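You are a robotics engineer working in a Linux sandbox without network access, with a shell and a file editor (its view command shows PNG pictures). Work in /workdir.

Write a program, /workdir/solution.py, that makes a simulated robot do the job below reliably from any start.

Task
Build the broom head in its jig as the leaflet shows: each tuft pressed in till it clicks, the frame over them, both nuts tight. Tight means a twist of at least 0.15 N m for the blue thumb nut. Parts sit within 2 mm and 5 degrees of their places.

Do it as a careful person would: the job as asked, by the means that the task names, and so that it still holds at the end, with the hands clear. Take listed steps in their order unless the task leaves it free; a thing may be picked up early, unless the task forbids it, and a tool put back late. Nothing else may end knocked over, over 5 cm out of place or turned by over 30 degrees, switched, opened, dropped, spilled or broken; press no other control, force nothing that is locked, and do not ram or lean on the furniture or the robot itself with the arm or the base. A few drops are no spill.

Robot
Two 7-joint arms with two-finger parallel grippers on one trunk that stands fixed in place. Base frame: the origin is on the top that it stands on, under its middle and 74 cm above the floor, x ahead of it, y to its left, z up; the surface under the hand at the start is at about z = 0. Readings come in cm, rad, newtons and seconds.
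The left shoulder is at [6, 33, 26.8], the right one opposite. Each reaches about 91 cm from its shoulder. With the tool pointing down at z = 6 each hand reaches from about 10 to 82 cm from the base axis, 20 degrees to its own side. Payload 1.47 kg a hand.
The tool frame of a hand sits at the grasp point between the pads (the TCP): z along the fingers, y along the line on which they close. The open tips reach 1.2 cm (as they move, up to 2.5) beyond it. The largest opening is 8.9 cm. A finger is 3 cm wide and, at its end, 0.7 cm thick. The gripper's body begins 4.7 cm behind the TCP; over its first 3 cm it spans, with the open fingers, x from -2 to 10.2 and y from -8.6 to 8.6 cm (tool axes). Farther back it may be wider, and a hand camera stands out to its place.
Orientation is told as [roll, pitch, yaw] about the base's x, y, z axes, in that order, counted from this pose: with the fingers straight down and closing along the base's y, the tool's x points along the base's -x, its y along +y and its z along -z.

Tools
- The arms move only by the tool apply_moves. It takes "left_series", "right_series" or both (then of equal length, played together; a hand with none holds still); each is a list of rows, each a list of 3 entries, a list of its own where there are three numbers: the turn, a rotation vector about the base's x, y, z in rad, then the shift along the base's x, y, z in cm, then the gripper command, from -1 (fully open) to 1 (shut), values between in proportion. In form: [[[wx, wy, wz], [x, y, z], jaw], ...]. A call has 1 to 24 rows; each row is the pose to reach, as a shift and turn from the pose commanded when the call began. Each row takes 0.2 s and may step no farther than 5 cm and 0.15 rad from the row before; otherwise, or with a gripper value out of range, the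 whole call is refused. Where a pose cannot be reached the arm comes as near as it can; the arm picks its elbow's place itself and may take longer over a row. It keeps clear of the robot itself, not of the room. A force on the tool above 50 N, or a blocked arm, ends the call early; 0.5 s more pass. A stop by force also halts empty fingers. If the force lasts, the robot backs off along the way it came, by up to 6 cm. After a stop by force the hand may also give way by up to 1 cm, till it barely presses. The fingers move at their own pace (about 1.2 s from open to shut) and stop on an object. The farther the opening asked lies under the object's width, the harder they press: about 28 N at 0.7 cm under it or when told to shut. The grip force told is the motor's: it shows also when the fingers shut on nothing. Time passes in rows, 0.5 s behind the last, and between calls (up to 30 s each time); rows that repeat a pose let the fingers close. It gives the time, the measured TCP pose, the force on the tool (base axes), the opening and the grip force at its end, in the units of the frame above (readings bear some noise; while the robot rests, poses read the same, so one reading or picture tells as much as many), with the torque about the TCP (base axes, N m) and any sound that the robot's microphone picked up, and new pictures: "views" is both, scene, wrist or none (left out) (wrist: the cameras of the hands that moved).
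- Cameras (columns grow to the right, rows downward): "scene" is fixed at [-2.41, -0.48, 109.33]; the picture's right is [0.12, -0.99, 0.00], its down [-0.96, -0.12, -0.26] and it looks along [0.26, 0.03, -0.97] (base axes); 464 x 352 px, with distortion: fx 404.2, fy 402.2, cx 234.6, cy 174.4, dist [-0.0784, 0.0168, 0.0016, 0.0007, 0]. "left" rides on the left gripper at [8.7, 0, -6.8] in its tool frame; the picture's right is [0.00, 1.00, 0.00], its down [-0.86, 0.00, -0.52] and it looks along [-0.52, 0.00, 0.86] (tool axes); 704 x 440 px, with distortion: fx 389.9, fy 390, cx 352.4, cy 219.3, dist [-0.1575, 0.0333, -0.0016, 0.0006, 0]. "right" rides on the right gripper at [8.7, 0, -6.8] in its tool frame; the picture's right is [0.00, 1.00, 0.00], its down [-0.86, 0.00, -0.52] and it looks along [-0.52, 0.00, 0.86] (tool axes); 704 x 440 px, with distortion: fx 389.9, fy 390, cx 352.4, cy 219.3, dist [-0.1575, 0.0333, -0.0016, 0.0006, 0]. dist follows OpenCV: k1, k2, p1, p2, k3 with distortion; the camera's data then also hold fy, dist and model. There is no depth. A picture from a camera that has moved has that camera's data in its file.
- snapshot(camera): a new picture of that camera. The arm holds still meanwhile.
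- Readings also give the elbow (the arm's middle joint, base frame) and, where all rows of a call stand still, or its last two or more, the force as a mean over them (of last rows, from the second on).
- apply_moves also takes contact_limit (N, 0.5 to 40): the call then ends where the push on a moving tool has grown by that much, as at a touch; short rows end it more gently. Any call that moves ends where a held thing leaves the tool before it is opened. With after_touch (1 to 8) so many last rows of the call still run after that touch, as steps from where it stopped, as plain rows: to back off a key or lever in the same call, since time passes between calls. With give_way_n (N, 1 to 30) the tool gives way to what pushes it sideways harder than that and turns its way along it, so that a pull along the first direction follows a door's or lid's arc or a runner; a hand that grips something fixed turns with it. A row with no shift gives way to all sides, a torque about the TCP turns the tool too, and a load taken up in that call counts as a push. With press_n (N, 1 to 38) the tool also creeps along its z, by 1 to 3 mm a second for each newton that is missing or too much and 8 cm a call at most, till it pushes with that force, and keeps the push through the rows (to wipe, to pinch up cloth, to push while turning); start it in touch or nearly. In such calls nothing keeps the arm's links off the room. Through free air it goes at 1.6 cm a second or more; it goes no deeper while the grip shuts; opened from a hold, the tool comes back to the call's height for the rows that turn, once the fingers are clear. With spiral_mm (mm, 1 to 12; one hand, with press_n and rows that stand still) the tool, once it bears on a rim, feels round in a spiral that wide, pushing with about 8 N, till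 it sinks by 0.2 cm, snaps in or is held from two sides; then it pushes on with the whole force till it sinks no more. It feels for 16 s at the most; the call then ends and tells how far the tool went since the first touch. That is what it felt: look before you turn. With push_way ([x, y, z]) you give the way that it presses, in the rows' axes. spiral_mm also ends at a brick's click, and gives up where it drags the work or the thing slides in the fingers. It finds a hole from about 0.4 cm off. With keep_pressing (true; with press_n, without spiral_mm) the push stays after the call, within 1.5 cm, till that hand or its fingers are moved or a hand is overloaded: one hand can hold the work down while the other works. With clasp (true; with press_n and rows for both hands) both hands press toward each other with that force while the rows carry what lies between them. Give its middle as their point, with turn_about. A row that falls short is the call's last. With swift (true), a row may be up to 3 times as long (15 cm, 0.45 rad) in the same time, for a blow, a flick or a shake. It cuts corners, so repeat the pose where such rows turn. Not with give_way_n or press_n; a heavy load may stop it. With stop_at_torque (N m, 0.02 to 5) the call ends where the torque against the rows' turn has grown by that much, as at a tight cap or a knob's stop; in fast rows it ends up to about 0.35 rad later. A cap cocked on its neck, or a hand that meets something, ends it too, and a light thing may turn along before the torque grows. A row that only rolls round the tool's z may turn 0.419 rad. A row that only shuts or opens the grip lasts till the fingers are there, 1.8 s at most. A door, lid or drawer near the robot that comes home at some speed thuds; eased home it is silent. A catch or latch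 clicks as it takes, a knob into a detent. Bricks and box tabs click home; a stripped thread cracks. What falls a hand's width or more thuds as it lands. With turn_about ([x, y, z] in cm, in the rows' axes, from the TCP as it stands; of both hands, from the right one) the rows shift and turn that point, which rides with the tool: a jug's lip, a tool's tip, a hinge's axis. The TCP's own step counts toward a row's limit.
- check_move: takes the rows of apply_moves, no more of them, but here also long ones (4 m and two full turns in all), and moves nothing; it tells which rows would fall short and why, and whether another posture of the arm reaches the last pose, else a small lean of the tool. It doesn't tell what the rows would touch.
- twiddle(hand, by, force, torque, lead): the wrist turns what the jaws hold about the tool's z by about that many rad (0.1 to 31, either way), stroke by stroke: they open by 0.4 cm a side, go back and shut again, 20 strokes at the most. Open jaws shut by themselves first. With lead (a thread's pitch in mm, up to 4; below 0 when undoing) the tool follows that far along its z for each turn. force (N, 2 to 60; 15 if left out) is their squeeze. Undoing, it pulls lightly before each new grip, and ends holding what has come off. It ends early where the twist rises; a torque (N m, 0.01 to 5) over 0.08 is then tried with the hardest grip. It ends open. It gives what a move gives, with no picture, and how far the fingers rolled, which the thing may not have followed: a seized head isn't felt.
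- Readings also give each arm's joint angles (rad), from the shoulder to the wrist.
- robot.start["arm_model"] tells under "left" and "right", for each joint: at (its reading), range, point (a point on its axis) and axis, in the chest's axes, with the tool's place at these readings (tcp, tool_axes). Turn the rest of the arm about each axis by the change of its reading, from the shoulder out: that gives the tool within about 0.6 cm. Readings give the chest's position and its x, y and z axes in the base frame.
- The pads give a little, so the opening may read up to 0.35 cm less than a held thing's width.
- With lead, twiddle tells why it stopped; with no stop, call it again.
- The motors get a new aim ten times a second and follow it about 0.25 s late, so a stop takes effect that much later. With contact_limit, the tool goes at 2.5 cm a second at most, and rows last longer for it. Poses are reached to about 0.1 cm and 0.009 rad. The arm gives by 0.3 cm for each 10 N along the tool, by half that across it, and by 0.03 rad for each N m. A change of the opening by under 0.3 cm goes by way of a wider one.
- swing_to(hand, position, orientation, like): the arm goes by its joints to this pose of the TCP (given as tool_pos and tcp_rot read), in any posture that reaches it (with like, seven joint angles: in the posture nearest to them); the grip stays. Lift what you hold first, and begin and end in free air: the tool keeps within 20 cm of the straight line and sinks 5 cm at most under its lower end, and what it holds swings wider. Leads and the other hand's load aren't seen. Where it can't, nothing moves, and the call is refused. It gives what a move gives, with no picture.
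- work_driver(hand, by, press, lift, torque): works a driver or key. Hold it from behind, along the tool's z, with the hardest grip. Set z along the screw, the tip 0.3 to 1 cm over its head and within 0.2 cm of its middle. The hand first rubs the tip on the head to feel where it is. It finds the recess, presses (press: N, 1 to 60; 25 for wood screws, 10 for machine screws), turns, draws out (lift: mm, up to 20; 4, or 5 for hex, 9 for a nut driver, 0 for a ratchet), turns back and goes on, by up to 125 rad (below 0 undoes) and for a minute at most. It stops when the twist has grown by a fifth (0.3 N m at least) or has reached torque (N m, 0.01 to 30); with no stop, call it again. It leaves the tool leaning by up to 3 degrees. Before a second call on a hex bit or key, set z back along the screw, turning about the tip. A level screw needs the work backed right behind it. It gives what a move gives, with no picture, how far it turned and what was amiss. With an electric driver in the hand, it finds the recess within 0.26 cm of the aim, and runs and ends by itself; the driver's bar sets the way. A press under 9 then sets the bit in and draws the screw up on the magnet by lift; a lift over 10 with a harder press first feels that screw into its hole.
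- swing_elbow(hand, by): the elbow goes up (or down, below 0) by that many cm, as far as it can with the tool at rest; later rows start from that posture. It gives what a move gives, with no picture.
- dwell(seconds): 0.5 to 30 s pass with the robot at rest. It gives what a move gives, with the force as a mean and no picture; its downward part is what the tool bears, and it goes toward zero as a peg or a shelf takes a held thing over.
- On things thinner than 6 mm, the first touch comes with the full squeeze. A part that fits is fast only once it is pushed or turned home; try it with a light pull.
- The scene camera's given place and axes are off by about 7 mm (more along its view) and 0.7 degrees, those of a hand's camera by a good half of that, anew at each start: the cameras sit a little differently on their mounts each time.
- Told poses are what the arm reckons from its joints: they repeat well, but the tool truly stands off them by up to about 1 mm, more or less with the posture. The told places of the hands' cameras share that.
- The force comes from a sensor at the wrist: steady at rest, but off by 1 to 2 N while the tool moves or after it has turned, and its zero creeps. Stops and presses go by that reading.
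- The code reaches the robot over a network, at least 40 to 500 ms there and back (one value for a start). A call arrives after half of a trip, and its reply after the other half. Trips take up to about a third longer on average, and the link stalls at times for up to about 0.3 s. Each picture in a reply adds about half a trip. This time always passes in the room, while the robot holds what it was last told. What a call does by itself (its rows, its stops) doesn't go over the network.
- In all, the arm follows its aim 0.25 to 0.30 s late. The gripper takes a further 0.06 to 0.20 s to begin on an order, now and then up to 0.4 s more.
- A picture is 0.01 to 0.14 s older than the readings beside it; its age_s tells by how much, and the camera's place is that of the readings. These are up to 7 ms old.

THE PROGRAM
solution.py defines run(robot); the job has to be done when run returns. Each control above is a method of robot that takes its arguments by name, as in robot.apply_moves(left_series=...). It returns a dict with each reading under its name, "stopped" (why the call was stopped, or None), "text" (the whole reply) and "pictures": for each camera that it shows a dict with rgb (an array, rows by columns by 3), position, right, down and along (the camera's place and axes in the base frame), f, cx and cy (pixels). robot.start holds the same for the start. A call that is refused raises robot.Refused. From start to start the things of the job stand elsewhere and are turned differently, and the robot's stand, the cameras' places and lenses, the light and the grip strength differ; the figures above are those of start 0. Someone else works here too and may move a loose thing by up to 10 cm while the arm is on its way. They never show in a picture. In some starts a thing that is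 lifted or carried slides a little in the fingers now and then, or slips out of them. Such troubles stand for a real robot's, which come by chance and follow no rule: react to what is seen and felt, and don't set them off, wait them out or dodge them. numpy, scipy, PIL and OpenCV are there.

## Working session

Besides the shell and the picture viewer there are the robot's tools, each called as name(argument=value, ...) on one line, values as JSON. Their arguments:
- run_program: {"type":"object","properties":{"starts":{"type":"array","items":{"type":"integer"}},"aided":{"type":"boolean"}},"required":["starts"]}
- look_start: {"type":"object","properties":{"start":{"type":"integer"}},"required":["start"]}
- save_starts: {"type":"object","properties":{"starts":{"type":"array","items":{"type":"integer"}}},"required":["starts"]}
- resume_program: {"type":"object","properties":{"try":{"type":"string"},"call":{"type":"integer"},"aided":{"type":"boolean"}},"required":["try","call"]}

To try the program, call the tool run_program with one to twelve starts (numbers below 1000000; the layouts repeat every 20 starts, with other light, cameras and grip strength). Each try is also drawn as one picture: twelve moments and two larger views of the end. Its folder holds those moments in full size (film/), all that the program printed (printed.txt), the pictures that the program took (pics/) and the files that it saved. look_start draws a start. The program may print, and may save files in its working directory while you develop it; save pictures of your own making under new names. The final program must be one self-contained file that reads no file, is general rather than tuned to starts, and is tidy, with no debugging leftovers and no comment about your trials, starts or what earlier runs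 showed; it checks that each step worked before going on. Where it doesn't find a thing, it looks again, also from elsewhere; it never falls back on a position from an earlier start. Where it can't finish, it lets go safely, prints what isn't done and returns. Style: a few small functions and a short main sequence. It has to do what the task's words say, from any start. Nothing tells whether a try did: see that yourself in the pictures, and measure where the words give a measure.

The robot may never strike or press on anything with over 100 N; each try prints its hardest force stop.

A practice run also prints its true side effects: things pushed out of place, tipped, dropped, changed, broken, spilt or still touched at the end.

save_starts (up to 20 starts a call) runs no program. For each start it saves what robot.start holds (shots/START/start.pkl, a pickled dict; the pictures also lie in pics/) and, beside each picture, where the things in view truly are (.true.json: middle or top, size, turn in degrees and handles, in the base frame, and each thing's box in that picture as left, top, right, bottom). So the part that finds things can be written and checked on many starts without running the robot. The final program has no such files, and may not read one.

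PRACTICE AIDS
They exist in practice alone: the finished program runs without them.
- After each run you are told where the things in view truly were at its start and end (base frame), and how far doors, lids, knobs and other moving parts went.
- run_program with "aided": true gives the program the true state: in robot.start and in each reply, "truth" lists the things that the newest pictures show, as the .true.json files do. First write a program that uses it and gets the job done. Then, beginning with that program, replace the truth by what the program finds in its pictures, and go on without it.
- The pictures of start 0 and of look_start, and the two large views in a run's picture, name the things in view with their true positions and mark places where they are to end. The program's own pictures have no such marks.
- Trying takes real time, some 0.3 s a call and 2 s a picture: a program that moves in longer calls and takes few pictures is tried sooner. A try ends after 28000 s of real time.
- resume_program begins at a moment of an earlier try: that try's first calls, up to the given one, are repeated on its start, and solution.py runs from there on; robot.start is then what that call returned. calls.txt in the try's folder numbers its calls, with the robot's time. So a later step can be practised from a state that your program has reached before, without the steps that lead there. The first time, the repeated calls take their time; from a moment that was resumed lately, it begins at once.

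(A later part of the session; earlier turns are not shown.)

```bash
cd /workdir && cat src/p1*.py src/p2*.py
```

```text
"""Builds the broom head in its jig: eight tufts, the clamp frame and two thumb nuts.

Lengths are in cm, angles in rad. A pose is a 4 x 4 matrix, in the base frame unless told otherwise.
"""
from contextlib import suppress
from dataclasses import dataclass, replace
from functools import cache
from itertools import chain, islice, product, takewhile

import cv2
import numpy as np
from scipy import ndimage
from scipy.spatial.transform import Rotation

QUARTER = np.pi / 2
AHEAD, UP = np.array([1.0, 0.0, 0.0]), np.array([0.0, 0.0, 1.0])
FINGERS_DOWN = np.diag([-1.0, 1.0, -1.0, 1.0])
FLIP = np.diag([1.0, -1.0, -1.0, 1.0])
FULL_OPENING = 8.9
TRAVEL_Z = 27.0     # a carried tuft clears the seated ones, and the wrist stays under the shelf


class Trouble(Exception):
    """A step did not work."""


# ---------------------------------------------------------------- geometry

def shift(x=0.0, y=0.0, z=0.0):
    pose = np.eye(4)
    pose[:3, 3] = x, y, z
    return pose


def turn(x=0.0, y=0.0, z=0.0):
    pose = np.eye(4)
    pose[:3, :3] = cv2.Rodrigues(np.array([x, y, z], float))[0]
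    return pose


def inverse(pose):
    return np.linalg.inv(pose)


def moved(pose, points):
    return np.asarray(points) @ pose[:3, :3].T + pose[:3, 3]


def nudge(step):
    """The pose made of a shift and a rotation vector."""
    return shift(*step[:3]) @ turn(*step[3:])


def offset(start, end):
    """The shift and the rotation vector from one pose to another, in base axes."""
    return end[:3, 3] - start[:3, 3], Rotation.from_matrix(end[:3, :3] @ start[:3, :3].T).as_rotvec()


def near(one, other, distance, angle):
    gap, twist = offset(one, other)
    return np.linalg.norm(gap) <= distance and np.linalg.norm(twist) <= angle


def lean(axis):
    """The rotation vector that tips the vertical onto this axis."""
    cross = np.cross(UP, axis)
    sine = np.linalg.norm(cross)
    return cross / max(sine, 1e-9) * np.arctan2(sine, axis[2])


def heading(pose):
    return np.arctan2(-pose[0, 1], pose[1, 1])


def turned(pose, twist):
    """The pose after a turn on the spot, about base axes."""
    return shift(*pose[:3, 3]) @ turn(*twist) @ shift(*-pose[:3, 3]) @ pose


def upright(pose):
    return turned(pose, -lean(pose[:3, 2]))


def raised(pose):
    return shift(z=max(0, TRAVEL_Z - pose[2, 3])) @ pose


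def wrist(tool):
    return moved(tool, [0, 0, -25])


def tool_at(x, y, z, yaw):
    return shift(x, y, z) @ turn(z=yaw) @ FINGERS_DOWN



# ---------------------------------------------------------------- shapes

def lattice(low, high, spacing):
    axes = [np.linspace(a, b, int(np.ceil((b - a) / spacing)) + 1) for a, b in zip(low, high)]
    return np.stack(np.meshgrid(*axes, indexing="ij"), -1).reshape(-1, 3)


def box(*spans):
    """The corners of a box; a single number spans from minus to plus that much."""
    return np.array(list(product(*[(-s, s) if np.isscalar(s) else s for s in spans])), float)


def drum(radius, *heights):
    angles = np.arange(16) * np.pi / 8
    return np.array([[radius * np.cos(a), radius * np.sin(a), z] for a in angles for z in heights])


def twins(solid):
    return [solid, solid * [1, -1, 1]]


class Shape:
    """Convex solids, each given by its corners. Flat things show best by their top faces and the holes in them."""

    def __init__(self, name, colour, solids, faces=None, holes=()):
        self.name, self.colour, self.solids = name, colour, solids
        self.faces, self.holes = faces or solids, holes
        self.corners = np.vstack(solids)

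    def distance(self, points):
        """How far the points lie outside the boxes round the solids; below 0 inside."""
        nearest = np.inf
        for solid in self.solids:
            beyond = np.maximum(solid.min(0) - points, points - solid.max(0))
            nearest = np.minimum(nearest, np.linalg.norm(beyond.clip(0), axis=-1) + beyond.max(-1).clip(None, 0))
        return nearest


@dataclass(eq=False)
class Thing:
    shape: Shape
    pose: np.ndarray

    @property
    def place(self):
        return self.pose[:3, 3]

    @property
    def axis(self):
        return self.pose[:3, 2]

    @property
    def corners(self):
        return moved(self.pose, self.shape.corners)

    @property
    def bottom(self):
        return self.corners[:, 2].min()

    def distance(self, points):
        return self.shape.distance(moved(inverse(self.pose), points))


SOCKETS = 2.6 * (np.arange(8) - 3.5)
STUDS = (14.2, -14.2)
BLOCK_BOTTOM, BLOCK_TOP, PAD_TOP, STUD_TOP, BOARD_TOP = 6.2, 7.9, 8.2, 11.1, 0.9
FRAME_REST = 3.4    # the height of the frame's middle where it waits on the jig

TUFT_FOOT = [box(0.79, 0.79, (-4.3, -3.3)), box(1.18, 1.88, (-3.3, -3.0)), box(0.88, 0.88, (-3.0, -1.8))]
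BRISTLES = np.vstack([box(0.76, 0.76, (-1.8,)), box(1.06, 1.18, (4.2,))])
YELLOW_TUFT, BLACK_TUFT = (Shape(colour + " tuft", colour, TUFT_FOOT + [box(1.12, 1.25, (-1.8, 4.3))], TUFT_FOOT + [BRISTLES])
                           for colour in ("yellow", "black"))
NUT = Shape("thumb nut", "blue", [drum(1.2, -1, 0.94)], holes=[drum(0.4, 1), drum(0.4, -1)])
FRAME = Shape("clamp frame", "white",
              [box(rail, 15.6, 0.6) for rail in ((1.45, 2.3), (-2.3, -1.45))] + twins(box(2.3, (10.5, 15.6), 0.6)),
              [box(2.32, 15.6, (0.55,))], [box(1.41, 10.45, (0.47,))])
BLOCK = Shape("broom block", "red",
              [box(2.5, 15.8, (BLOCK_BOTTOM, BLOCK_TOP))] + twins(box(2.5, (10.6, 15.8), (BLOCK_BOTTOM, PAD_TOP))),
              [box(2.53, 10.7, (BLOCK_TOP,))] + twins(box(2.5, (10.7, 15.7), (PAD_TOP,))),
              [box(0.84, 0.84, (BLOCK_TOP - 0.1,)) + [0, y, 0] for y in SOCKETS])
UNDER_BLOCK = Shape("space under the block", None, [box(2.9, 11, (0, BLOCK_BOTTOM))])
HOLDERS = Shape("tuft board", "black", [box(1.3, 1.3, (BOARD_TOP, 1.9)) + [x, y, 0] for x in (-1.5, 5.5) for y in (-4, 4)]
                + [box((-7.8, -7.2), 0.3, (BOARD_TOP, 1.9))])
BOARD = Shape("tuft board", None, [box(10.5, 8.5, (0, BOARD_TOP))])
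LEAFLET_FOOT = Shape("leaflet", "white", [box((0, 2), 21, (0, 1))])
LEAFLET = Shape("leaflet", "white", [box((0.53 * z, 19.5), 21.3, (0, z + 2.5)) for z in range(0, 26, 2)],
                [np.vstack([box((0,), 21, (0.1,)), box((14,), 21, (26.4,))])])
JIG = Shape("jig", None, [box((-14, 6), 16.5, (0, 1.6)), box(1.6, 1.6, (0, BLOCK_BOTTOM))]
            + twins(box((-12.7, -6.3), (11.4, 12.6), (0, FRAME_REST - 0.6)))
            + twins(box(3.5, (10.7, 16.5), (0, 6.8))) + twins(box(0.4, (13.8, 14.6), (0, STUD_TOP))))
BENCH_TOP = Shape("bench top", None, [box(200, 200, (-9, 0))])
# The walls with the shelf, and the washing tub, as they lie round the jig.
WALLS = Shape("walls", None, [box((34, 60), 200, 200), box(200, (-90, -69), 200), box((1, 60), 200, (65, 200))])
TUB = Shape("washing tub", "blue", [box((-12.5, 13.5), (48.5, 77.5), (0, 7))])
# The camera post, with the berth that a forearm has to give it, and the feet of the two arms.
ROBOT = Shape("robot", None, [box((-9, 5), 5, (0, 30)), box((-9, 8.5), 8.5, (30, 100))]
              + twins(box((1, 11), (28, 38), (0, 34))) + twins(box((-0.5, 12.5), (26.5, 39.5), (0, 1.5))))
RESTING_HAND = Shape("resting hand", None, [box(10, 10, (-34, 2))])


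def fingertip(opening):
    """How far the fingers reach beyond the TCP."""
    return np.interp(opening, [3.2, 5, 7, FULL_OPENING], [2.4, 2.2, 1.8, 1.2])


def fingers(opening):
    finger = [box(1.6, (0, 0.7), (-4, 0)), box(0.9, (0, 1.5), (-5, -0.8)), box(0.9, (0, 2.6), (-5.5, -4.1))]
    return Shape("fingers", None, [twin for part in finger for twin in twins(part + [0, opening / 2, fingertip(opening)])])


@cache
def hand_points(opening):
    """Points that fill the gripper with its links, camera and wrist, in the tool frame."""
    body = [box(3.2, 5.8, (-8, -4.4)), box(4.4, 5.8, (-16, -8)), box(5, 5, (-30, -16)),
            box((3, 11.8), 2.6, (-10.5, -5.6)), box((-6, -4), 2.5, (-13.6, -9))]
    links = twins(box(1.2, (4, opening / 2 + 3.4), (-5, -2.6))) + twins(box(1, (5, opening / 3 + 5.9), (-10, -4)))
    low_tips = [solid + [0, 0, fingertip(opening - 2) - fingertip(opening)] for solid in fingers(opening).solids]
    return np.vstack([lattice(solid.min(0), solid.max(0), spacing)
                      for solids, spacing in ((low_tips, 0.8), (links, 1.5), (body, 2.5)) for solid in solids])

# ---------------------------------------------------------------- vision

# Each colour with the mix of red, green and blue in which it stands out from its surroundings.
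TINTS = {"yellow": (0, 1, -1.4), "black": (-1, 0, 0), "blue": (-1, 0, 0.85), "white": (0, 0, 1), "red": (1.2, -0.9, 0)}
CELL = 0.5
ON_THE_LEVEL = np.array([2, 2, 0, 0, 0, 0.4])
ACROSS_THE_ROW = np.array([0.25, 0, 0, 0, 0, 0.01])
ANY_WAY = np.array([2, 2, 2, 0.4, 0.4, 0.4])
IN_THE_HAND = np.array([0.15, 0.2, 0.12, 0.005, 0.02, 0.01])
MOUNT_PLAY = np.array([0.4, 0.4, 0.4, 0.008, 0.008, 0.008])


def split_colours(rgb):
    """For each colour, how surely each pixel has it, from 0 to 1."""
    r, g, b = np.moveaxis(rgb + 0.04, 2, 0)
    margins = {"yellow": np.minimum((g - 1.4 * b) / r - 0.25, 1.1 - g / r),
               "black": np.min([0.31 - r + 0.45 * b, 0.6 - b, 0.08 - g + r], 0),
               "blue": np.minimum(0.77 - r / b, b - 0.25),
               "white": np.minimum(0.24 - abs(b / r - 1), g - 0.55),
               "red": np.minimum((r + b - 2 * g) / r - 0.27, 0.8 - b / r)}
    return {colour: np.clip(0.5 + 7 * margin, 0, 1) for colour, margin in margins.items()}


def sample(image, pixels, outside=0):
    return cv2.remap(image, pixels.astype(np.float32), None, cv2.INTER_LINEAR, borderValue=outside)


class View:
    """A picture from a hand camera."""

    def __init__(self, arm, picture):
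        self.picture, self.mount = picture, arm.mount
        self.told = shift(*picture["position"])
        self.told[:3, :3] = np.transpose([picture["right"], picture["down"], picture["along"]])
        rgb = cv2.GaussianBlur(picture["rgb"].astype(np.float32), (0, 0), 0.8)
        self.rgb = rgb / np.float32(np.percentile(rgb[..., 0], 75))
        self.fingers = self.cover([Thing(fingers(arm.width), arm.pose)], margin=7)

    def local(self, points):
        return moved(inverse(self.told @ self.mount.pose), points)

    def project(self, points):
        local = self.local(points)
        x, y = np.moveaxis(local[..., :2] / local[..., 2:].clip(0.5), -1, 0)
        k1, k2, p1, p2, _ = self.picture["dist"]
        square = np.minimum(x * x + y * y, 2.5)
        gain = 1 + square * (k1 + k2 * square) + 2 * (p1 * y + p2 * x)
        return np.stack([(x * gain + p2 * square) * self.picture["f"] + self.picture["cx"],
                         (y * gain + p1 * square) * self.picture["fy"] + self.picture["cy"]], -1)

    def shows(self, place, things):
        """Whether the place is in the picture, and not behind the fingers or one of the things."""
        sight = np.linspace(place, self.told[:3, 3], 40)[2:]
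        return (sample(self.fingers, self.project([[place]]), outside=1).item() == 0
                and all(thing.distance(sight).min() > 0 for thing in things))

    def contour(self, corners):
        """Points round the outline of a convex solid, clockwise in the picture."""
        local = self.local(corners)
        flat = (local[:, :2] / local[:, 2:].clip(0.5)).astype(np.float32)
        ring = corners[cv2.convexHull(flat, returnPoints=False)[:, 0]]
        sides = np.roll(ring, -1, 0) - ring
        counts = (np.linalg.norm(sides, axis=1) / 0.35).astype(int) + 1
        shares = np.concatenate([np.arange(count) / count for count in counts])
        return ring.repeat(counts, 0) + sides.repeat(counts, 0) * shares[:, None]

    def fill(self, rings):
        mask = np.zeros(self.rgb.shape[:2], np.uint8)
        for ring in rings:
            cv2.fillPoly(mask, [np.round(self.project(ring).clip(-5000, 5000)).astype(np.int32)], 1)
        return mask

    def cover(self, things, margin):
        """1 where the things show in the picture, or within so many pixels of them."""
        rings = [self.contour(moved(thing.pose, solid)) for thing in things for solid in thing.shape.solids]
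        return cv2.dilate(self.fill(rings), np.ones((2 * margin + 1,) * 2))

    def edges(self, thing, reach, hidden):
        """Points of the thing's visible outline, their outward directions and where the picture has that edge."""
        faces = [self.contour(moved(thing.pose, face)) for face in thing.shape.faces]
        eye = moved(inverse(thing.pose), self.told[:3, 3])
        rings = faces + [self.contour(moved(thing.pose, hole))[::-1] for hole in thing.shape.holes
                         if eye[2] * np.sign(hole[0, 2]) > 0.3 * np.linalg.norm(eye)]
        starts, ends = np.vstack(rings), np.vstack([np.roll(ring, -1, 0) for ring in rings])
        outward = (self.project(ends) - self.project(starts)) @ [[0, -1], [1, 0]]
        outward /= np.linalg.norm(outward, axis=1, keepdims=True) + 1e-9
        points = (starts + ends) / 2
        steps = np.arange(-reach - 3, reach + 4)
        lines = self.project(points)[:, None] + steps[:, None] * outward[:, None]
        inner = sample(self.fill(faces), lines[:, steps == 2])[:, 0] > 0.5
        inner[sum(map(len, faces)):] = False
        shown = ~inner & ~sample(hidden, lines[:, abs(steps) <= 3], outside=1).any(1)

        rgb = sample(self.rgb, lines)
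        tint, colours = rgb @ TINTS[thing.shape.colour], split_colours(rgb)
        own = colours[thing.shape.colour]
        if thing.shape is NUT:      # its flanks look black under a light from above
            own = np.maximum(own, colours["black"] / 2)
        fall = -np.gradient(tint, axis=1)
        before, here, after = fall[:, 2:-4], fall[:, 3:-3], fall[:, 4:-2]
        strength = here * (here > before) * (here >= after) * own[:, :-6] * (1 - 0.6 * own[:, 6:])
        best = np.arange(len(points)), (strength / (1 + (steps[3:-3] / reach) ** 2)).argmax(1)
        miss = best[1] - reach + (after - before)[best] / (2 * (2 * here - before - after)[best]).clip(1e-6)
        miss[strength[best] < 0.012] = np.nan
        return moved(inverse(thing.pose), points[shown]), outward[shown], miss[shown]


def refine(freedom, views, covers=(), reaches=(12, 8, 5, 3, 2), pivot=None):
    """Moves things, and camera mounts, till the outlines lie on the edges in the views.

    freedom tells for each how far it may well be off, along and about the base's or the pivot's axes.
    Returns the share of the outline that then matches.
    """
    hidden = [np.maximum(view.fingers, view.cover(covers, margin=3)) for view in views]
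    guesses = {thing: thing.pose for thing in freedom}
    spread = np.concatenate(list(freedom.values()))

    def put(steps):
        for (thing, guess), step in zip(guesses.items(), (steps * spread).reshape(-1, 6)):
            axes = shift(*guess[:3, 3]) if pivot is None else pivot
            thing.pose = axes @ nudge(step) @ inverse(axes) @ guess

    def outline(steps):
        put(steps)
        return np.concatenate([(view.project(moved(thing.pose, points)) * outward).sum(1)
                               for view, thing, points, outward, _ in edges])

    steps = np.zeros(len(spread))
    for reach in reaches:
        edges = [(view, thing, *view.edges(thing, reach, mask))
                 for view, mask in zip(views, hidden) for thing in freedom if thing.shape]
        miss = np.concatenate([edge[-1] for edge in edges])
        found, miss = np.isfinite(miss), np.nan_to_num(miss)
        level = outline(steps)
        slopes = np.transpose([(outline(steps + tick) - level) * 1e3 for tick in np.eye(len(steps)) / 1e3])
        change = 0 * steps
        for _ in range(6):
            weighted = slopes.T * found / (1 + (3 * (miss - slopes @ change) / reach) ** 2) ** 2
            change = np.linalg.solve(weighted @ slopes + 4 * np.eye(len(steps)), weighted @ miss - 4 * steps)
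        steps = steps + change
        put(steps)
    return (found * np.exp(-2 * ((miss - slopes @ change) / reach) ** 2)).sum() / (len(miss) + 5)


def spins(count, span=np.pi):
    return [turn(z=span * k / count) for k in range(count)]


def attitudes(shape):
    """How a part may rest: the turns to try, the height of its middle where known, and turns that look alike."""
    if shape is NUT:
        return [(spins(1), None, spins(1) + [spin @ turn(y=QUARTER) for spin in spins(4)])]
    if shape is FRAME:
        return [(spins(60), FRAME_REST, [shift(y=along) for along in (0, 1, -1, 2, -2)]),
                ([spin @ turn(x=tip) for spin in spins(48) for tip in np.arange(-6, 7) * 0.07], None,
                 [turn(y=roll) for roll in np.arange(4) * QUARTER / 2])]
    return [(spins(6), 4.7, spins(4)),
            ([spin @ turn(y=tip) @ roll for spin in spins(24, 2 * np.pi) for tip in np.arange(7) * 0.31 for roll in spins(2)],
             None, [flip @ roll for flip in (turn(), FLIP) for roll in spins(4)])]


def come_to_rest(part):
    """Rounds a fitted pose: right side up where both sides are alike, and flat where it all but is."""
    if part.shape in (NUT, FRAME) and part.pose[2, 2] < 0:
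        part.pose = part.pose @ FLIP
    if part.shape is NUT:
        part.pose = part.pose @ turn(z=np.arctan2(part.pose[2, 1], part.pose[2, 0]))
    flat = Thing(part.shape, upright(part.pose))
    if abs(flat.corners - part.corners).max() < 0.3:
        part.pose = flat.pose
        for support in (0, BOARD_TOP, FRAME_REST - 0.6):
            if abs(part.bottom - support) < 0.35:
                part.pose = shift(z=support - part.bottom) @ part.pose
    return part


def keep_face(nut, earlier):
    """The two faces of a nut look alike, so its top is taken to be on the side where it was before."""
    alike = [part for part in earlier if part.shape is NUT and near(part.pose, nut.pose, 6, np.inf)]
    before = min(alike, key=lambda part: np.linalg.norm(part.place - nut.place), default=nut)
    if before.axis @ nut.axis < 0:
        nut.pose = nut.pose @ FLIP


class Search:
    """Finds things in a set of views, from the places over the bench on whose colour the views agree."""

    def __init__(self, views, low, high, head=()):
        self.views, self.known = views, []
        self.dice = np.random.default_rng(0)
        self.places = np.moveaxis(np.mgrid[low[0]:high[0]:CELL, low[1]:high[1]:CELL, CELL / 2:17:CELL], 0, -1)
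        self.tops = np.zeros(self.places.shape[:2])     # how high a part can rest at each place
        self.share = {colour: np.zeros(self.places.shape[:3], np.float32) for colour in TINTS}
        seen = np.full(self.places.shape[:3], 0.5, np.float32)
        for view in views:
            behind_head = view.cover(head, margin=2)
            for row, slab in enumerate(self.places):
                pixels = view.project(slab)
                shown = sample(1 - view.fingers, pixels) > sample(behind_head, pixels) * (slab[..., 2] < BLOCK_BOTTOM)
                seen[row] += shown
                for colour, sureness in split_colours(sample(view.rgb, pixels)).items():
                    self.share[colour][row] += sureness * shown
        for hits in self.share.values():
            hits /= seen

    def blank(self, thing, margin, colours=None):
        reach = np.ptp(thing.corners[:, 0]) + margin
        for colour, row in product(colours or [thing.shape.colour],
                                   np.flatnonzero(abs(self.places[:, 0, 0, 0] - thing.corners[:, 0].mean()) < reach)):
            cells = self.share[colour][row] > 0.2
            self.share[colour][row, cells] *= thing.distance(self.places[row, cells]) > margin

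    def note(self, thing):
        """Takes the thing as known: nothing else can be where it is."""
        self.known.append(thing)
        self.blank(thing, 0.2, TINTS)
        if thing.shape not in (ROBOT, WALLS, TUB):
            low, high = thing.corners.min(0) - 3, thing.corners.max(0) + 3
            about = ((low < self.places[:, :, 0]) & (self.places[:, :, 0] < high))[..., :2].all(-1)
            self.tops = np.maximum(self.tops, about * thing.corners[:, 2].max())
        return thing

    def match(self, shape, turns, height=None):
        """The shape in the pose in which it covers most of its colour and has least of it round about."""
        probes = np.random.default_rng(0).uniform(shape.corners.min(0) - [1.5, 1.5, 0],
                                                  shape.corners.max(0) + [1.5, 1.5, 0], (3000, 3))
        gaps = shape.distance(probes)
        probes = np.vstack([probes[gaps.argmin()], probes[gaps < -0.15][:59], probes[abs(gaps - 1) < 0.3][:40]])
        weights = np.repeat([1 / 60, -1 / 40], [60, 40])

        share = self.share[shape.colour]
        contrast = share - 0.7 * ndimage.uniform_filter(share, 13)
        if height is None:
            contrast[self.places[..., 2] > self.tops[..., None] + np.ptp(shape.corners[:, 2]) + 2] = -1
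        else:
            contrast[abs(self.places[..., 2] - probes[0, 2] - height) > CELL / 2] = -1
        likely = np.unravel_index(np.argpartition(-contrast, 3000, axis=None)[:3000], share.shape)
        padded = np.pad(share, [(0, 40), (0, 0), (0, 20)])
        strides = np.array(padded.strides) // padded.itemsize
        seeds, levels = strides @ likely, self.places[likely][:, 2]
        highest = self.tops[likely[:2]] + 1.5 if height is None else np.inf
        scores = np.zeros((len(turns), len(seeds)))
        for score, way in zip(scores, turns):
            cells = np.rint(moved(way, probes - probes[0]) / CELL).astype(int) @ strides
            bottoms = levels + moved(way, shape.corners - probes[0])[:, 2].min()
            resting = (-2 * CELL < bottoms) & (bottoms < highest)
            score[resting] = padded.take(seeds[resting, None] + cells, mode="clip") @ weights
        way, seed = np.unravel_index(scores.argmax(), scores.shape)
        pose = shift(*self.places[likely][seed]) @ turns[way] @ shift(*-probes[0])
        pose[2, 3] = pose[2, 3] if height is None else height
        return Thing(shape, pose)

    def fixture(self, shape, height=0.0, about=0.0, play=0.5):
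        return self.match(shape, [turn(z=about + yaw) for yaw in np.arange(-play, play + 0.01, 0.025)], height)

    def best_of(self, rivals, reaches):
        return max(rivals, key=lambda rival: refine({rival: ON_THE_LEVEL}, self.views, reaches=reaches))

    def possible(self, part, slack=0.0):
        """Whether the part rests on something, and is neither in the bench nor in another thing."""
        borne = any(thing.distance(part.corners).min() < 1.2 + slack
                    for thing in self.known if thing.shape not in (ROBOT, WALLS))
        apart = part.shape is FRAME or all(thing.distance(part.place) > -slack for thing in self.known)
        return borne and apart and part.bottom > -0.5 - slack

    def fit(self, guess, lookalikes, rounds):
        """The best fit to the edges from the guess and from poses round it, and how good it is."""
        views = [view for view in self.views if view.shows(guess.place, [] if guess.shape is FRAME else self.known)]
        best, record = guess, 0
        if len(views) < 2 or not self.possible(guess, slack=1):
            return best, record
        for jolt in [0] + [np.array([0.7, 0.7, 1.2, 0.2, 0.2, 0.2])] * (rounds - 1):
            for rival in [Thing(best.shape, best.pose @ other @ nudge(self.dice.normal(size=6) * jolt)) for other in lookalikes]:
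                fit = refine({rival: ANY_WAY}, views, reaches=(8, 8, 6, 4, 3)) * self.possible(rival)
                if fit > record:
                    best, record = rival, fit
            if record > 0.62:
                break
        fit = refine({best: ANY_WAY}, views, reaches=(4, 3, 2, 2)) * self.possible(best)
        return come_to_rest(best), fit * len(views) / (len(views) + 1)

    def parts(self, shape, count, earlier):
        """Up to so many parts of this shape: first the standing ones, then those that lie, then those that show badly."""
        found, unsure = [], []
        for turns, height, lookalikes in attitudes(shape):
            whole = self.share[shape.colour].copy()
            for _ in range(count - len(found) + 6):
                if len(found) == count:
                    return found
                guess = self.match(shape, turns, height)
                part, fit = self.fit(guess, lookalikes, rounds=1 if height else 6)
                self.blank(guess, 0.7)
                if fit > 0.5:
                    found.append(self.note(part))
                else:
                    unsure.append((part, fit))
            self.share[shape.colour] = whole
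            for part in found:
                self.blank(part, 1.2)
        unsure += [self.fit(replace(part), spins(1), rounds=6) for part in earlier if part.shape is shape]
        for part, fit in sorted(unsure, key=lambda pair: -pair[1]):
            if fit > 0.3 and len(found) < count and all(other.distance(part.place) > 0.5 for other in found):
                found.append(self.note(part))
        return found
```

```bash
cd /workdir && cat src/p3*.py src/p4*.py
```

```text
# ---------------------------------------------------------------- arms

class Arm:
    """One arm with its gripper and hand camera."""

    def __init__(self, robot, name):
        self.robot, self.name = robot, name
        self.side = 1 if name == "left" else -1
        self.model = robot.start["arm_model"][name]
        self.chest = shift(*robot.start["chest position"])
        self.shoulder = moved(self.chest, self.model["point"][0])
        self.rest = tool_at(35, 38 * self.side, TRAVEL_Z, 1.9 * self.side)
        self.mount = Thing(None, np.eye(4))     # how the camera sits off its told place
        self.opening = FULL_OPENING
        self.heard_click = False
        self.failures = []      # the tool's poses in grasps that failed
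        self.read(robot.start)

    @property
    def resting(self):
        return near(self.pose, self.rest, 3, 0.1)

    def read(self, reply):
        roll, pitch, yaw = reply[self.name + "_tcp_rot"]
        self.pose = (shift(*reply[self.name + "_tool_pos"])
                     @ turn(z=yaw) @ turn(y=pitch) @ turn(x=roll) @ FINGERS_DOWN)
        self.force = np.array(reply[self.name + "_force"])
        self.twist = reply[self.name + "_ft_torque"][2]
        self.width = reply[self.name + "_grip_width"]
        self.joints = np.array(reply[self.name + "_joint angles"])
        self.heard_click |= "snap" in (reply.get("heard") or "")
        self.stopped = reply["stopped"] or ""

    def order(self, control, **arguments):
        """Runs one of the robot's controls. False if it stopped early."""
        try:
            self.read(control(**arguments))
        except self.robot.Refused as refusal:
            raise Trouble(f"the {self.name} arm refused a move: {refusal}") from None
        return not self.stopped

    def chain(self, joints):
        """The tool's pose, and the places and axes of the joints, at these joint angles."""
        pose, places, axes = self.chest, [], []
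        for angle, point, axis in zip(joints - self.model["at"], self.model["point"], self.model["axis"]):
            pose = pose @ shift(*point) @ turn(*angle * np.array(axis)) @ shift(*-np.array(point))
            places.append(moved(pose, point))
            axes.append(pose[:3, :3] @ axis)
        tool = shift(*self.model["tcp"])
        tool[:3, :3] = np.transpose(self.model["tool_axes"])
        return pose @ tool, np.array(places), np.array(axes)

    def posture(self, goal):
        """The joint angles that come nearest to the goal with the elbow upright, that is with the third joint at 0."""
        out = wrist(goal) - self.shoulder
        bearing = np.arctan2(out[1], out[0])
        roll = self.side * (heading(goal) - bearing) % (2 * np.pi) - np.pi
        low, high = np.transpose(self.model["range"]) + [[0.05], [-0.05]]
        joints = np.clip([-self.side * bearing, -0.2, 0, 2.2, 0, 1.1, roll], low, high)
        for _ in range(12):
            tool, places, axes = self.chain(joints)
            gap, twist = offset(tool, goal)
            slopes = np.c_[np.cross(axes, tool[:3, 3] - places), 20 * axes]
            slopes[2] = 0
            step = np.linalg.solve(slopes @ slopes.T + np.eye(7), slopes @ np.r_[gap, 20 * twist])
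            joints = np.clip(joints + step / max(1, 2 * abs(step).max()), low, high)
        return joints

    def play(self, poses, **options):
        """Runs through the poses, one a row. False if the robot stopped early."""
        jaw = 1 - 2 * self.opening / FULL_OPENING
        for first in range(0, len(poses), 24):
            steps = [offset(self.pose, pose) for pose in poses[first:first + 24]]
            options[self.name + "_series"] = [[twist.tolist(), gap.tolist(), jaw] for gap, twist in steps]
            if not self.order(self.robot.apply_moves, views="none", **options):
                return False
        return True

    def line(self, goal, step=4.0, angle=0.13):
        gap, twist = offset(self.pose, goal)
        count = int(max(np.linalg.norm(gap) / step, np.linalg.norm(twist) / angle)) + 1
        return [shift(*gap * share) @ turned(self.pose, twist * share) for share in np.arange(1, count + 1) / count]

    def slide(self, goal, step=4.0, **options):
        if not self.play(self.line(goal, step), **options):
            raise Trouble(f"the {self.name} hand was {self.stopped}")

    def settle(self, goal):
        for _ in range(3):
            if not near(self.pose, goal, 0.025, 0.003):
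                self.slide(goal, step=1.0)
        if not near(self.pose, goal, 0.3, 0.03):
            raise Trouble(f"the {self.name} hand falls short")

    def swing(self, goal, splits=2):
        """Goes to the goal by the joints; in two halves if the whole way is refused. False if it stopped early."""
        joints, angles = self.posture(goal), Rotation.from_matrix((goal @ FINGERS_DOWN)[:3, :3]).as_euler("xyz")
        try:
            return self.order(self.robot.swing_to, hand=self.name, position=goal[:3, 3].tolist(),
                              orientation=angles.tolist(), like=joints.tolist())
        except Trouble:
            if splits == 0:
                raise
        halfway = self.chain((self.joints + joints) / 2)[0]
        halfway[2, 3] = TRAVEL_Z
        return self.swing(halfway, splits - 1) and self.swing(goal, splits - 1)

    def travel(self, goal):
        """Goes up, over and down to the goal."""
        if abs(self.pose[2, 3] - TRAVEL_Z) > 2:
            self.slide(shift(z=TRAVEL_Z - self.pose[2, 3]) @ self.pose)
        if self.swing(raised(goal)):
            self.slide(goal, step=2.5)
        if self.stopped or not near(self.pose, goal, 0.6, 0.04):
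            raise Trouble(f"the {self.name} hand did not get there. {self.stopped}")

    def touch_down(self, depth, force, step=0.1):
        """Sinks slowly by so much, or till it bears on something with that force."""
        self.play(self.line(shift(z=-depth) @ self.pose, step), contact_limit=force)

    def grip(self, opening):
        self.opening = opening
        self.play([self.pose])

    def look(self):
        self.play([self.pose])
        return View(self, self.robot.snapshot(camera=self.name)["pictures"][self.name])


# ---------------------------------------------------------------- the bench

# Where a hand looks from: x and y from the block, and the yaw in degrees; mirrored for the right hand.
LOOKOUTS = [(-14, 0, 0), (-4, -6, 90), (5, 0, 180), (-4, 10, 270), (4, 42, 255), (8, 30, 180), (-2, 22, 100), (-8, 26, 45)]
KIT = {FRAME: 1, YELLOW_TUFT: 4, BLACK_TUFT: 4, NUT: 2}


class Bench:
    """The two arms and all that they have seen."""

    def __init__(self, robot):
        self.arms = [Arm(robot, "left"), Arm(robot, "right")]
        self.block = None
        self.room = [Thing(ROBOT, np.eye(4)), Thing(BENCH_TOP, np.eye(4))]
        self.fixtures, self.loose = [], []
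        self.mounted = []       # with poses in the block's frame
        self.surveys = 0
        self.grasp = None

    def on_block(self, seat):
        return Thing(seat.shape, self.block.pose @ seat.pose)

    def is_at(self, part, seat, height):
        """Whether the part is right over its seat, and no higher than this."""
        gap = part.place - self.on_block(seat).place
        return np.linalg.norm(gap[:2]) < 0.6 and -1 < gap[2] < height

    def head(self):
        return [self.block, *map(self.on_block, self.mounted)]

    def things(self):
        return self.room + [Thing(JIG, self.block.pose)] + self.head() + self.fixtures + self.loose

    def clear_hands(self):
        """Sends both hands to rest; one that finds the other in its way gets a second turn."""
        for arm in self.arms * 2:
            if not arm.resting:
                with suppress(Trouble):
                    arm.travel(arm.rest)

    def bring(self, arm, goal):
        for other in self.arms:
            if other is not arm and not other.resting:
                other.travel(other.rest)
        arm.travel(goal)

    def reaches(self, arm, goal):
        """Whether the arm gets down to the goal with its links clear of the room and of the other arm."""
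        out = wrist(goal) - arm.shoulder
        if np.linalg.norm(out) < 19 or np.linalg.norm(out[:2]) > 66:
            return False
        blocks = self.room + [Thing(RESTING_HAND, other.rest) for other in self.arms if other is not arm]
        for pose in goal, raised(goal):
            reached, joints, _ = arm.chain(arm.posture(pose))
            forearm = np.vstack([joints[2:], np.linspace(joints[3], joints[4], 8)])
            if not near(reached, pose, 0.05, 0.005) or min(thing.distance(forearm).min() for thing in blocks) < 6.5:
                return False
        return True

    def look_round(self, arm, lookouts):
        views = []
        for x, y, yaw in lookouts:
            goal = tool_at(*self.block.place[:2] + [x, arm.side * y], TRAVEL_Z + 1, arm.side * np.radians(yaw))
            if self.reaches(arm, goal):
                self.bring(arm, goal)
                arm.opening = FULL_OPENING
                views.append(arm.look())
        return views

    def find_block(self):
        for arm, y in product(self.arms, (2, 20)):
            with suppress(Trouble):
                self.bring(arm, tool_at(26, arm.side * y, TRAVEL_Z, 0))
                view = arm.look()
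                block = Search([view], (10, -45), (65, 45)).fixture(BLOCK)
                if refine({block: ON_THE_LEVEL + 0.02}, [view], reaches=(20, 14, 10, 8)) > 0.3:
                    return Thing(BLOCK, shift(*block.place[:2]))
        raise Trouble("the broom block is nowhere to be seen")

    def track_head(self, views, freedom, held=()):
        """Brings the head's place up to date, by the block or, once that is covered, by the frame."""
        head = list(map(self.on_block, self.mounted))
        marker = next((thing for thing in head if thing.shape is FRAME), Thing(BLOCK, self.block.pose))
        seat = inverse(self.block.pose) @ marker.pose
        covers = [*held, *(thing for thing in head if thing is not marker)]
        if refine({marker: freedom}, views, covers, reaches=(12, 8, 5, 3, 3)) < 0.3:
            raise Trouble("the broom head is not where it was")
        self.block.pose = marker.pose @ inverse(seat)

    def calibrate(self, search):
        """Finds the empty block and, from how it and the frame show from all sides, how the cameras sit."""
        self.block = search.fixture(BLOCK)
        freedom = {self.block: ON_THE_LEVEL, search.fixture(FRAME, FRAME_REST): ON_THE_LEVEL}
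        freedom.update({arm.mount: MOUNT_PLAY for arm in self.arms})
        if refine(freedom, search.views, reaches=(20, 14, 10, 6, 4, 3, 2)) < 0.3:
            raise Trouble("the broom block does not show clearly")

    def place_room(self):
        """Takes the walls' places from the jig's, and gives each hand a resting place between them."""
        self.room[2:] = Thing(WALLS, self.block.pose), Thing(TUB, self.block.pose)
        for arm in self.arms:
            out = np.clip(arm.side * self.block.place[1] + 55, 38, 58)
            arm.rest = tool_at(50 - 0.4 * out, arm.side * out, TRAVEL_Z, 2 * arm.side)

    def part_at(self, seat, views):
        """The part that the views show on or just over the seat, or None."""
        place = self.on_block(seat)
        others = [self.on_block(other) for other in self.mounted if other is not seat]
        covers = others if seat.shape is FRAME else [thing for thing in others if thing.shape is seat.shape]
        views = [view for view in views if seat.shape is FRAME or view.shows(place.place, others)]
        part = Thing(seat.shape, shift(z=0.4) @ place.pose)
        if views and refine({part: ANY_WAY}, views, covers) > 0.4 and self.is_at(part, seat, 3):
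            return come_to_rest(part)
        return None

    def find_fixtures(self, search, earlier):
        """Finds the leaflet and the two tuft boards. Their colours alone leave it open which edge or holder is which."""
        foot = search.fixture(LEAFLET_FOOT).pose
        leaflets = [Thing(LEAFLET, foot @ shift(x, y)) for x in (-0.5, -16.5) for y in (0, 4, -4)]
        leaflets += [thing for thing in earlier if thing.shape is LEAFLET]
        self.fixtures = [search.note(search.best_of(leaflets, (24, 16, 10, 6, 4)))]
        for _ in range(2):
            guess = search.fixture(HOLDERS, about=heading(self.block.pose), play=0.2).pose
            rivals = [Thing(HOLDERS, guess @ shift(x, y)) for x in (0, 7, -7) for y in (0, 8, -8)]
            rivals += [thing for thing in earlier if thing.shape is HOLDERS and near(thing.pose, guess, 15, np.inf)]
            holders = search.best_of(rivals, (8, 4, 2))
            self.fixtures += [search.note(holders), Thing(BOARD, holders.pose)]

    def find_all(self, search, seat):
        earlier, self.fixtures = self.fixtures + self.loose, []
        self.loose = list(filter(None, [self.part_at(seat, search.views)]))
        for thing in self.things():
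            search.note(thing)
        search.blank(Thing(ROBOT, np.eye(4)), 2.5, TINTS)
        search.blank(Thing(TUB, self.block.pose @ np.diag([1, 1, 3, 1])), 1.2)
        self.find_fixtures(search, earlier)
        for shape, count in KIT.items():
            self.loose += search.parts(shape, count - sum(part.shape is shape for part in self.mounted + self.loose), earlier)
        for part in self.loose:
            if part.shape is NUT:
                keep_face(part, earlier)

    def survey(self, seat):
        """Looks the bench over with both hands, each time from other places, and finds all that is on it."""
        if self.block is None:
            self.block = self.find_block()
            self.place_room()
        elsewhere = np.array([2, 5, 30]) * (0, 1, -1, 2)[self.surveys % 4]
        self.surveys += 1
        views = [view for arm in self.arms for view in self.look_round(arm, LOOKOUTS + elsewhere)]
        area = (0, self.block.place[1] - 69), self.block.place[:2] + [34, 62]
        if self.mounted:
            self.track_head(views, ON_THE_LEVEL / 8)
        else:
            self.calibrate(Search(views, *area))
            self.place_room()
        self.find_all(Search(views, *area, self.head()), seat)
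```

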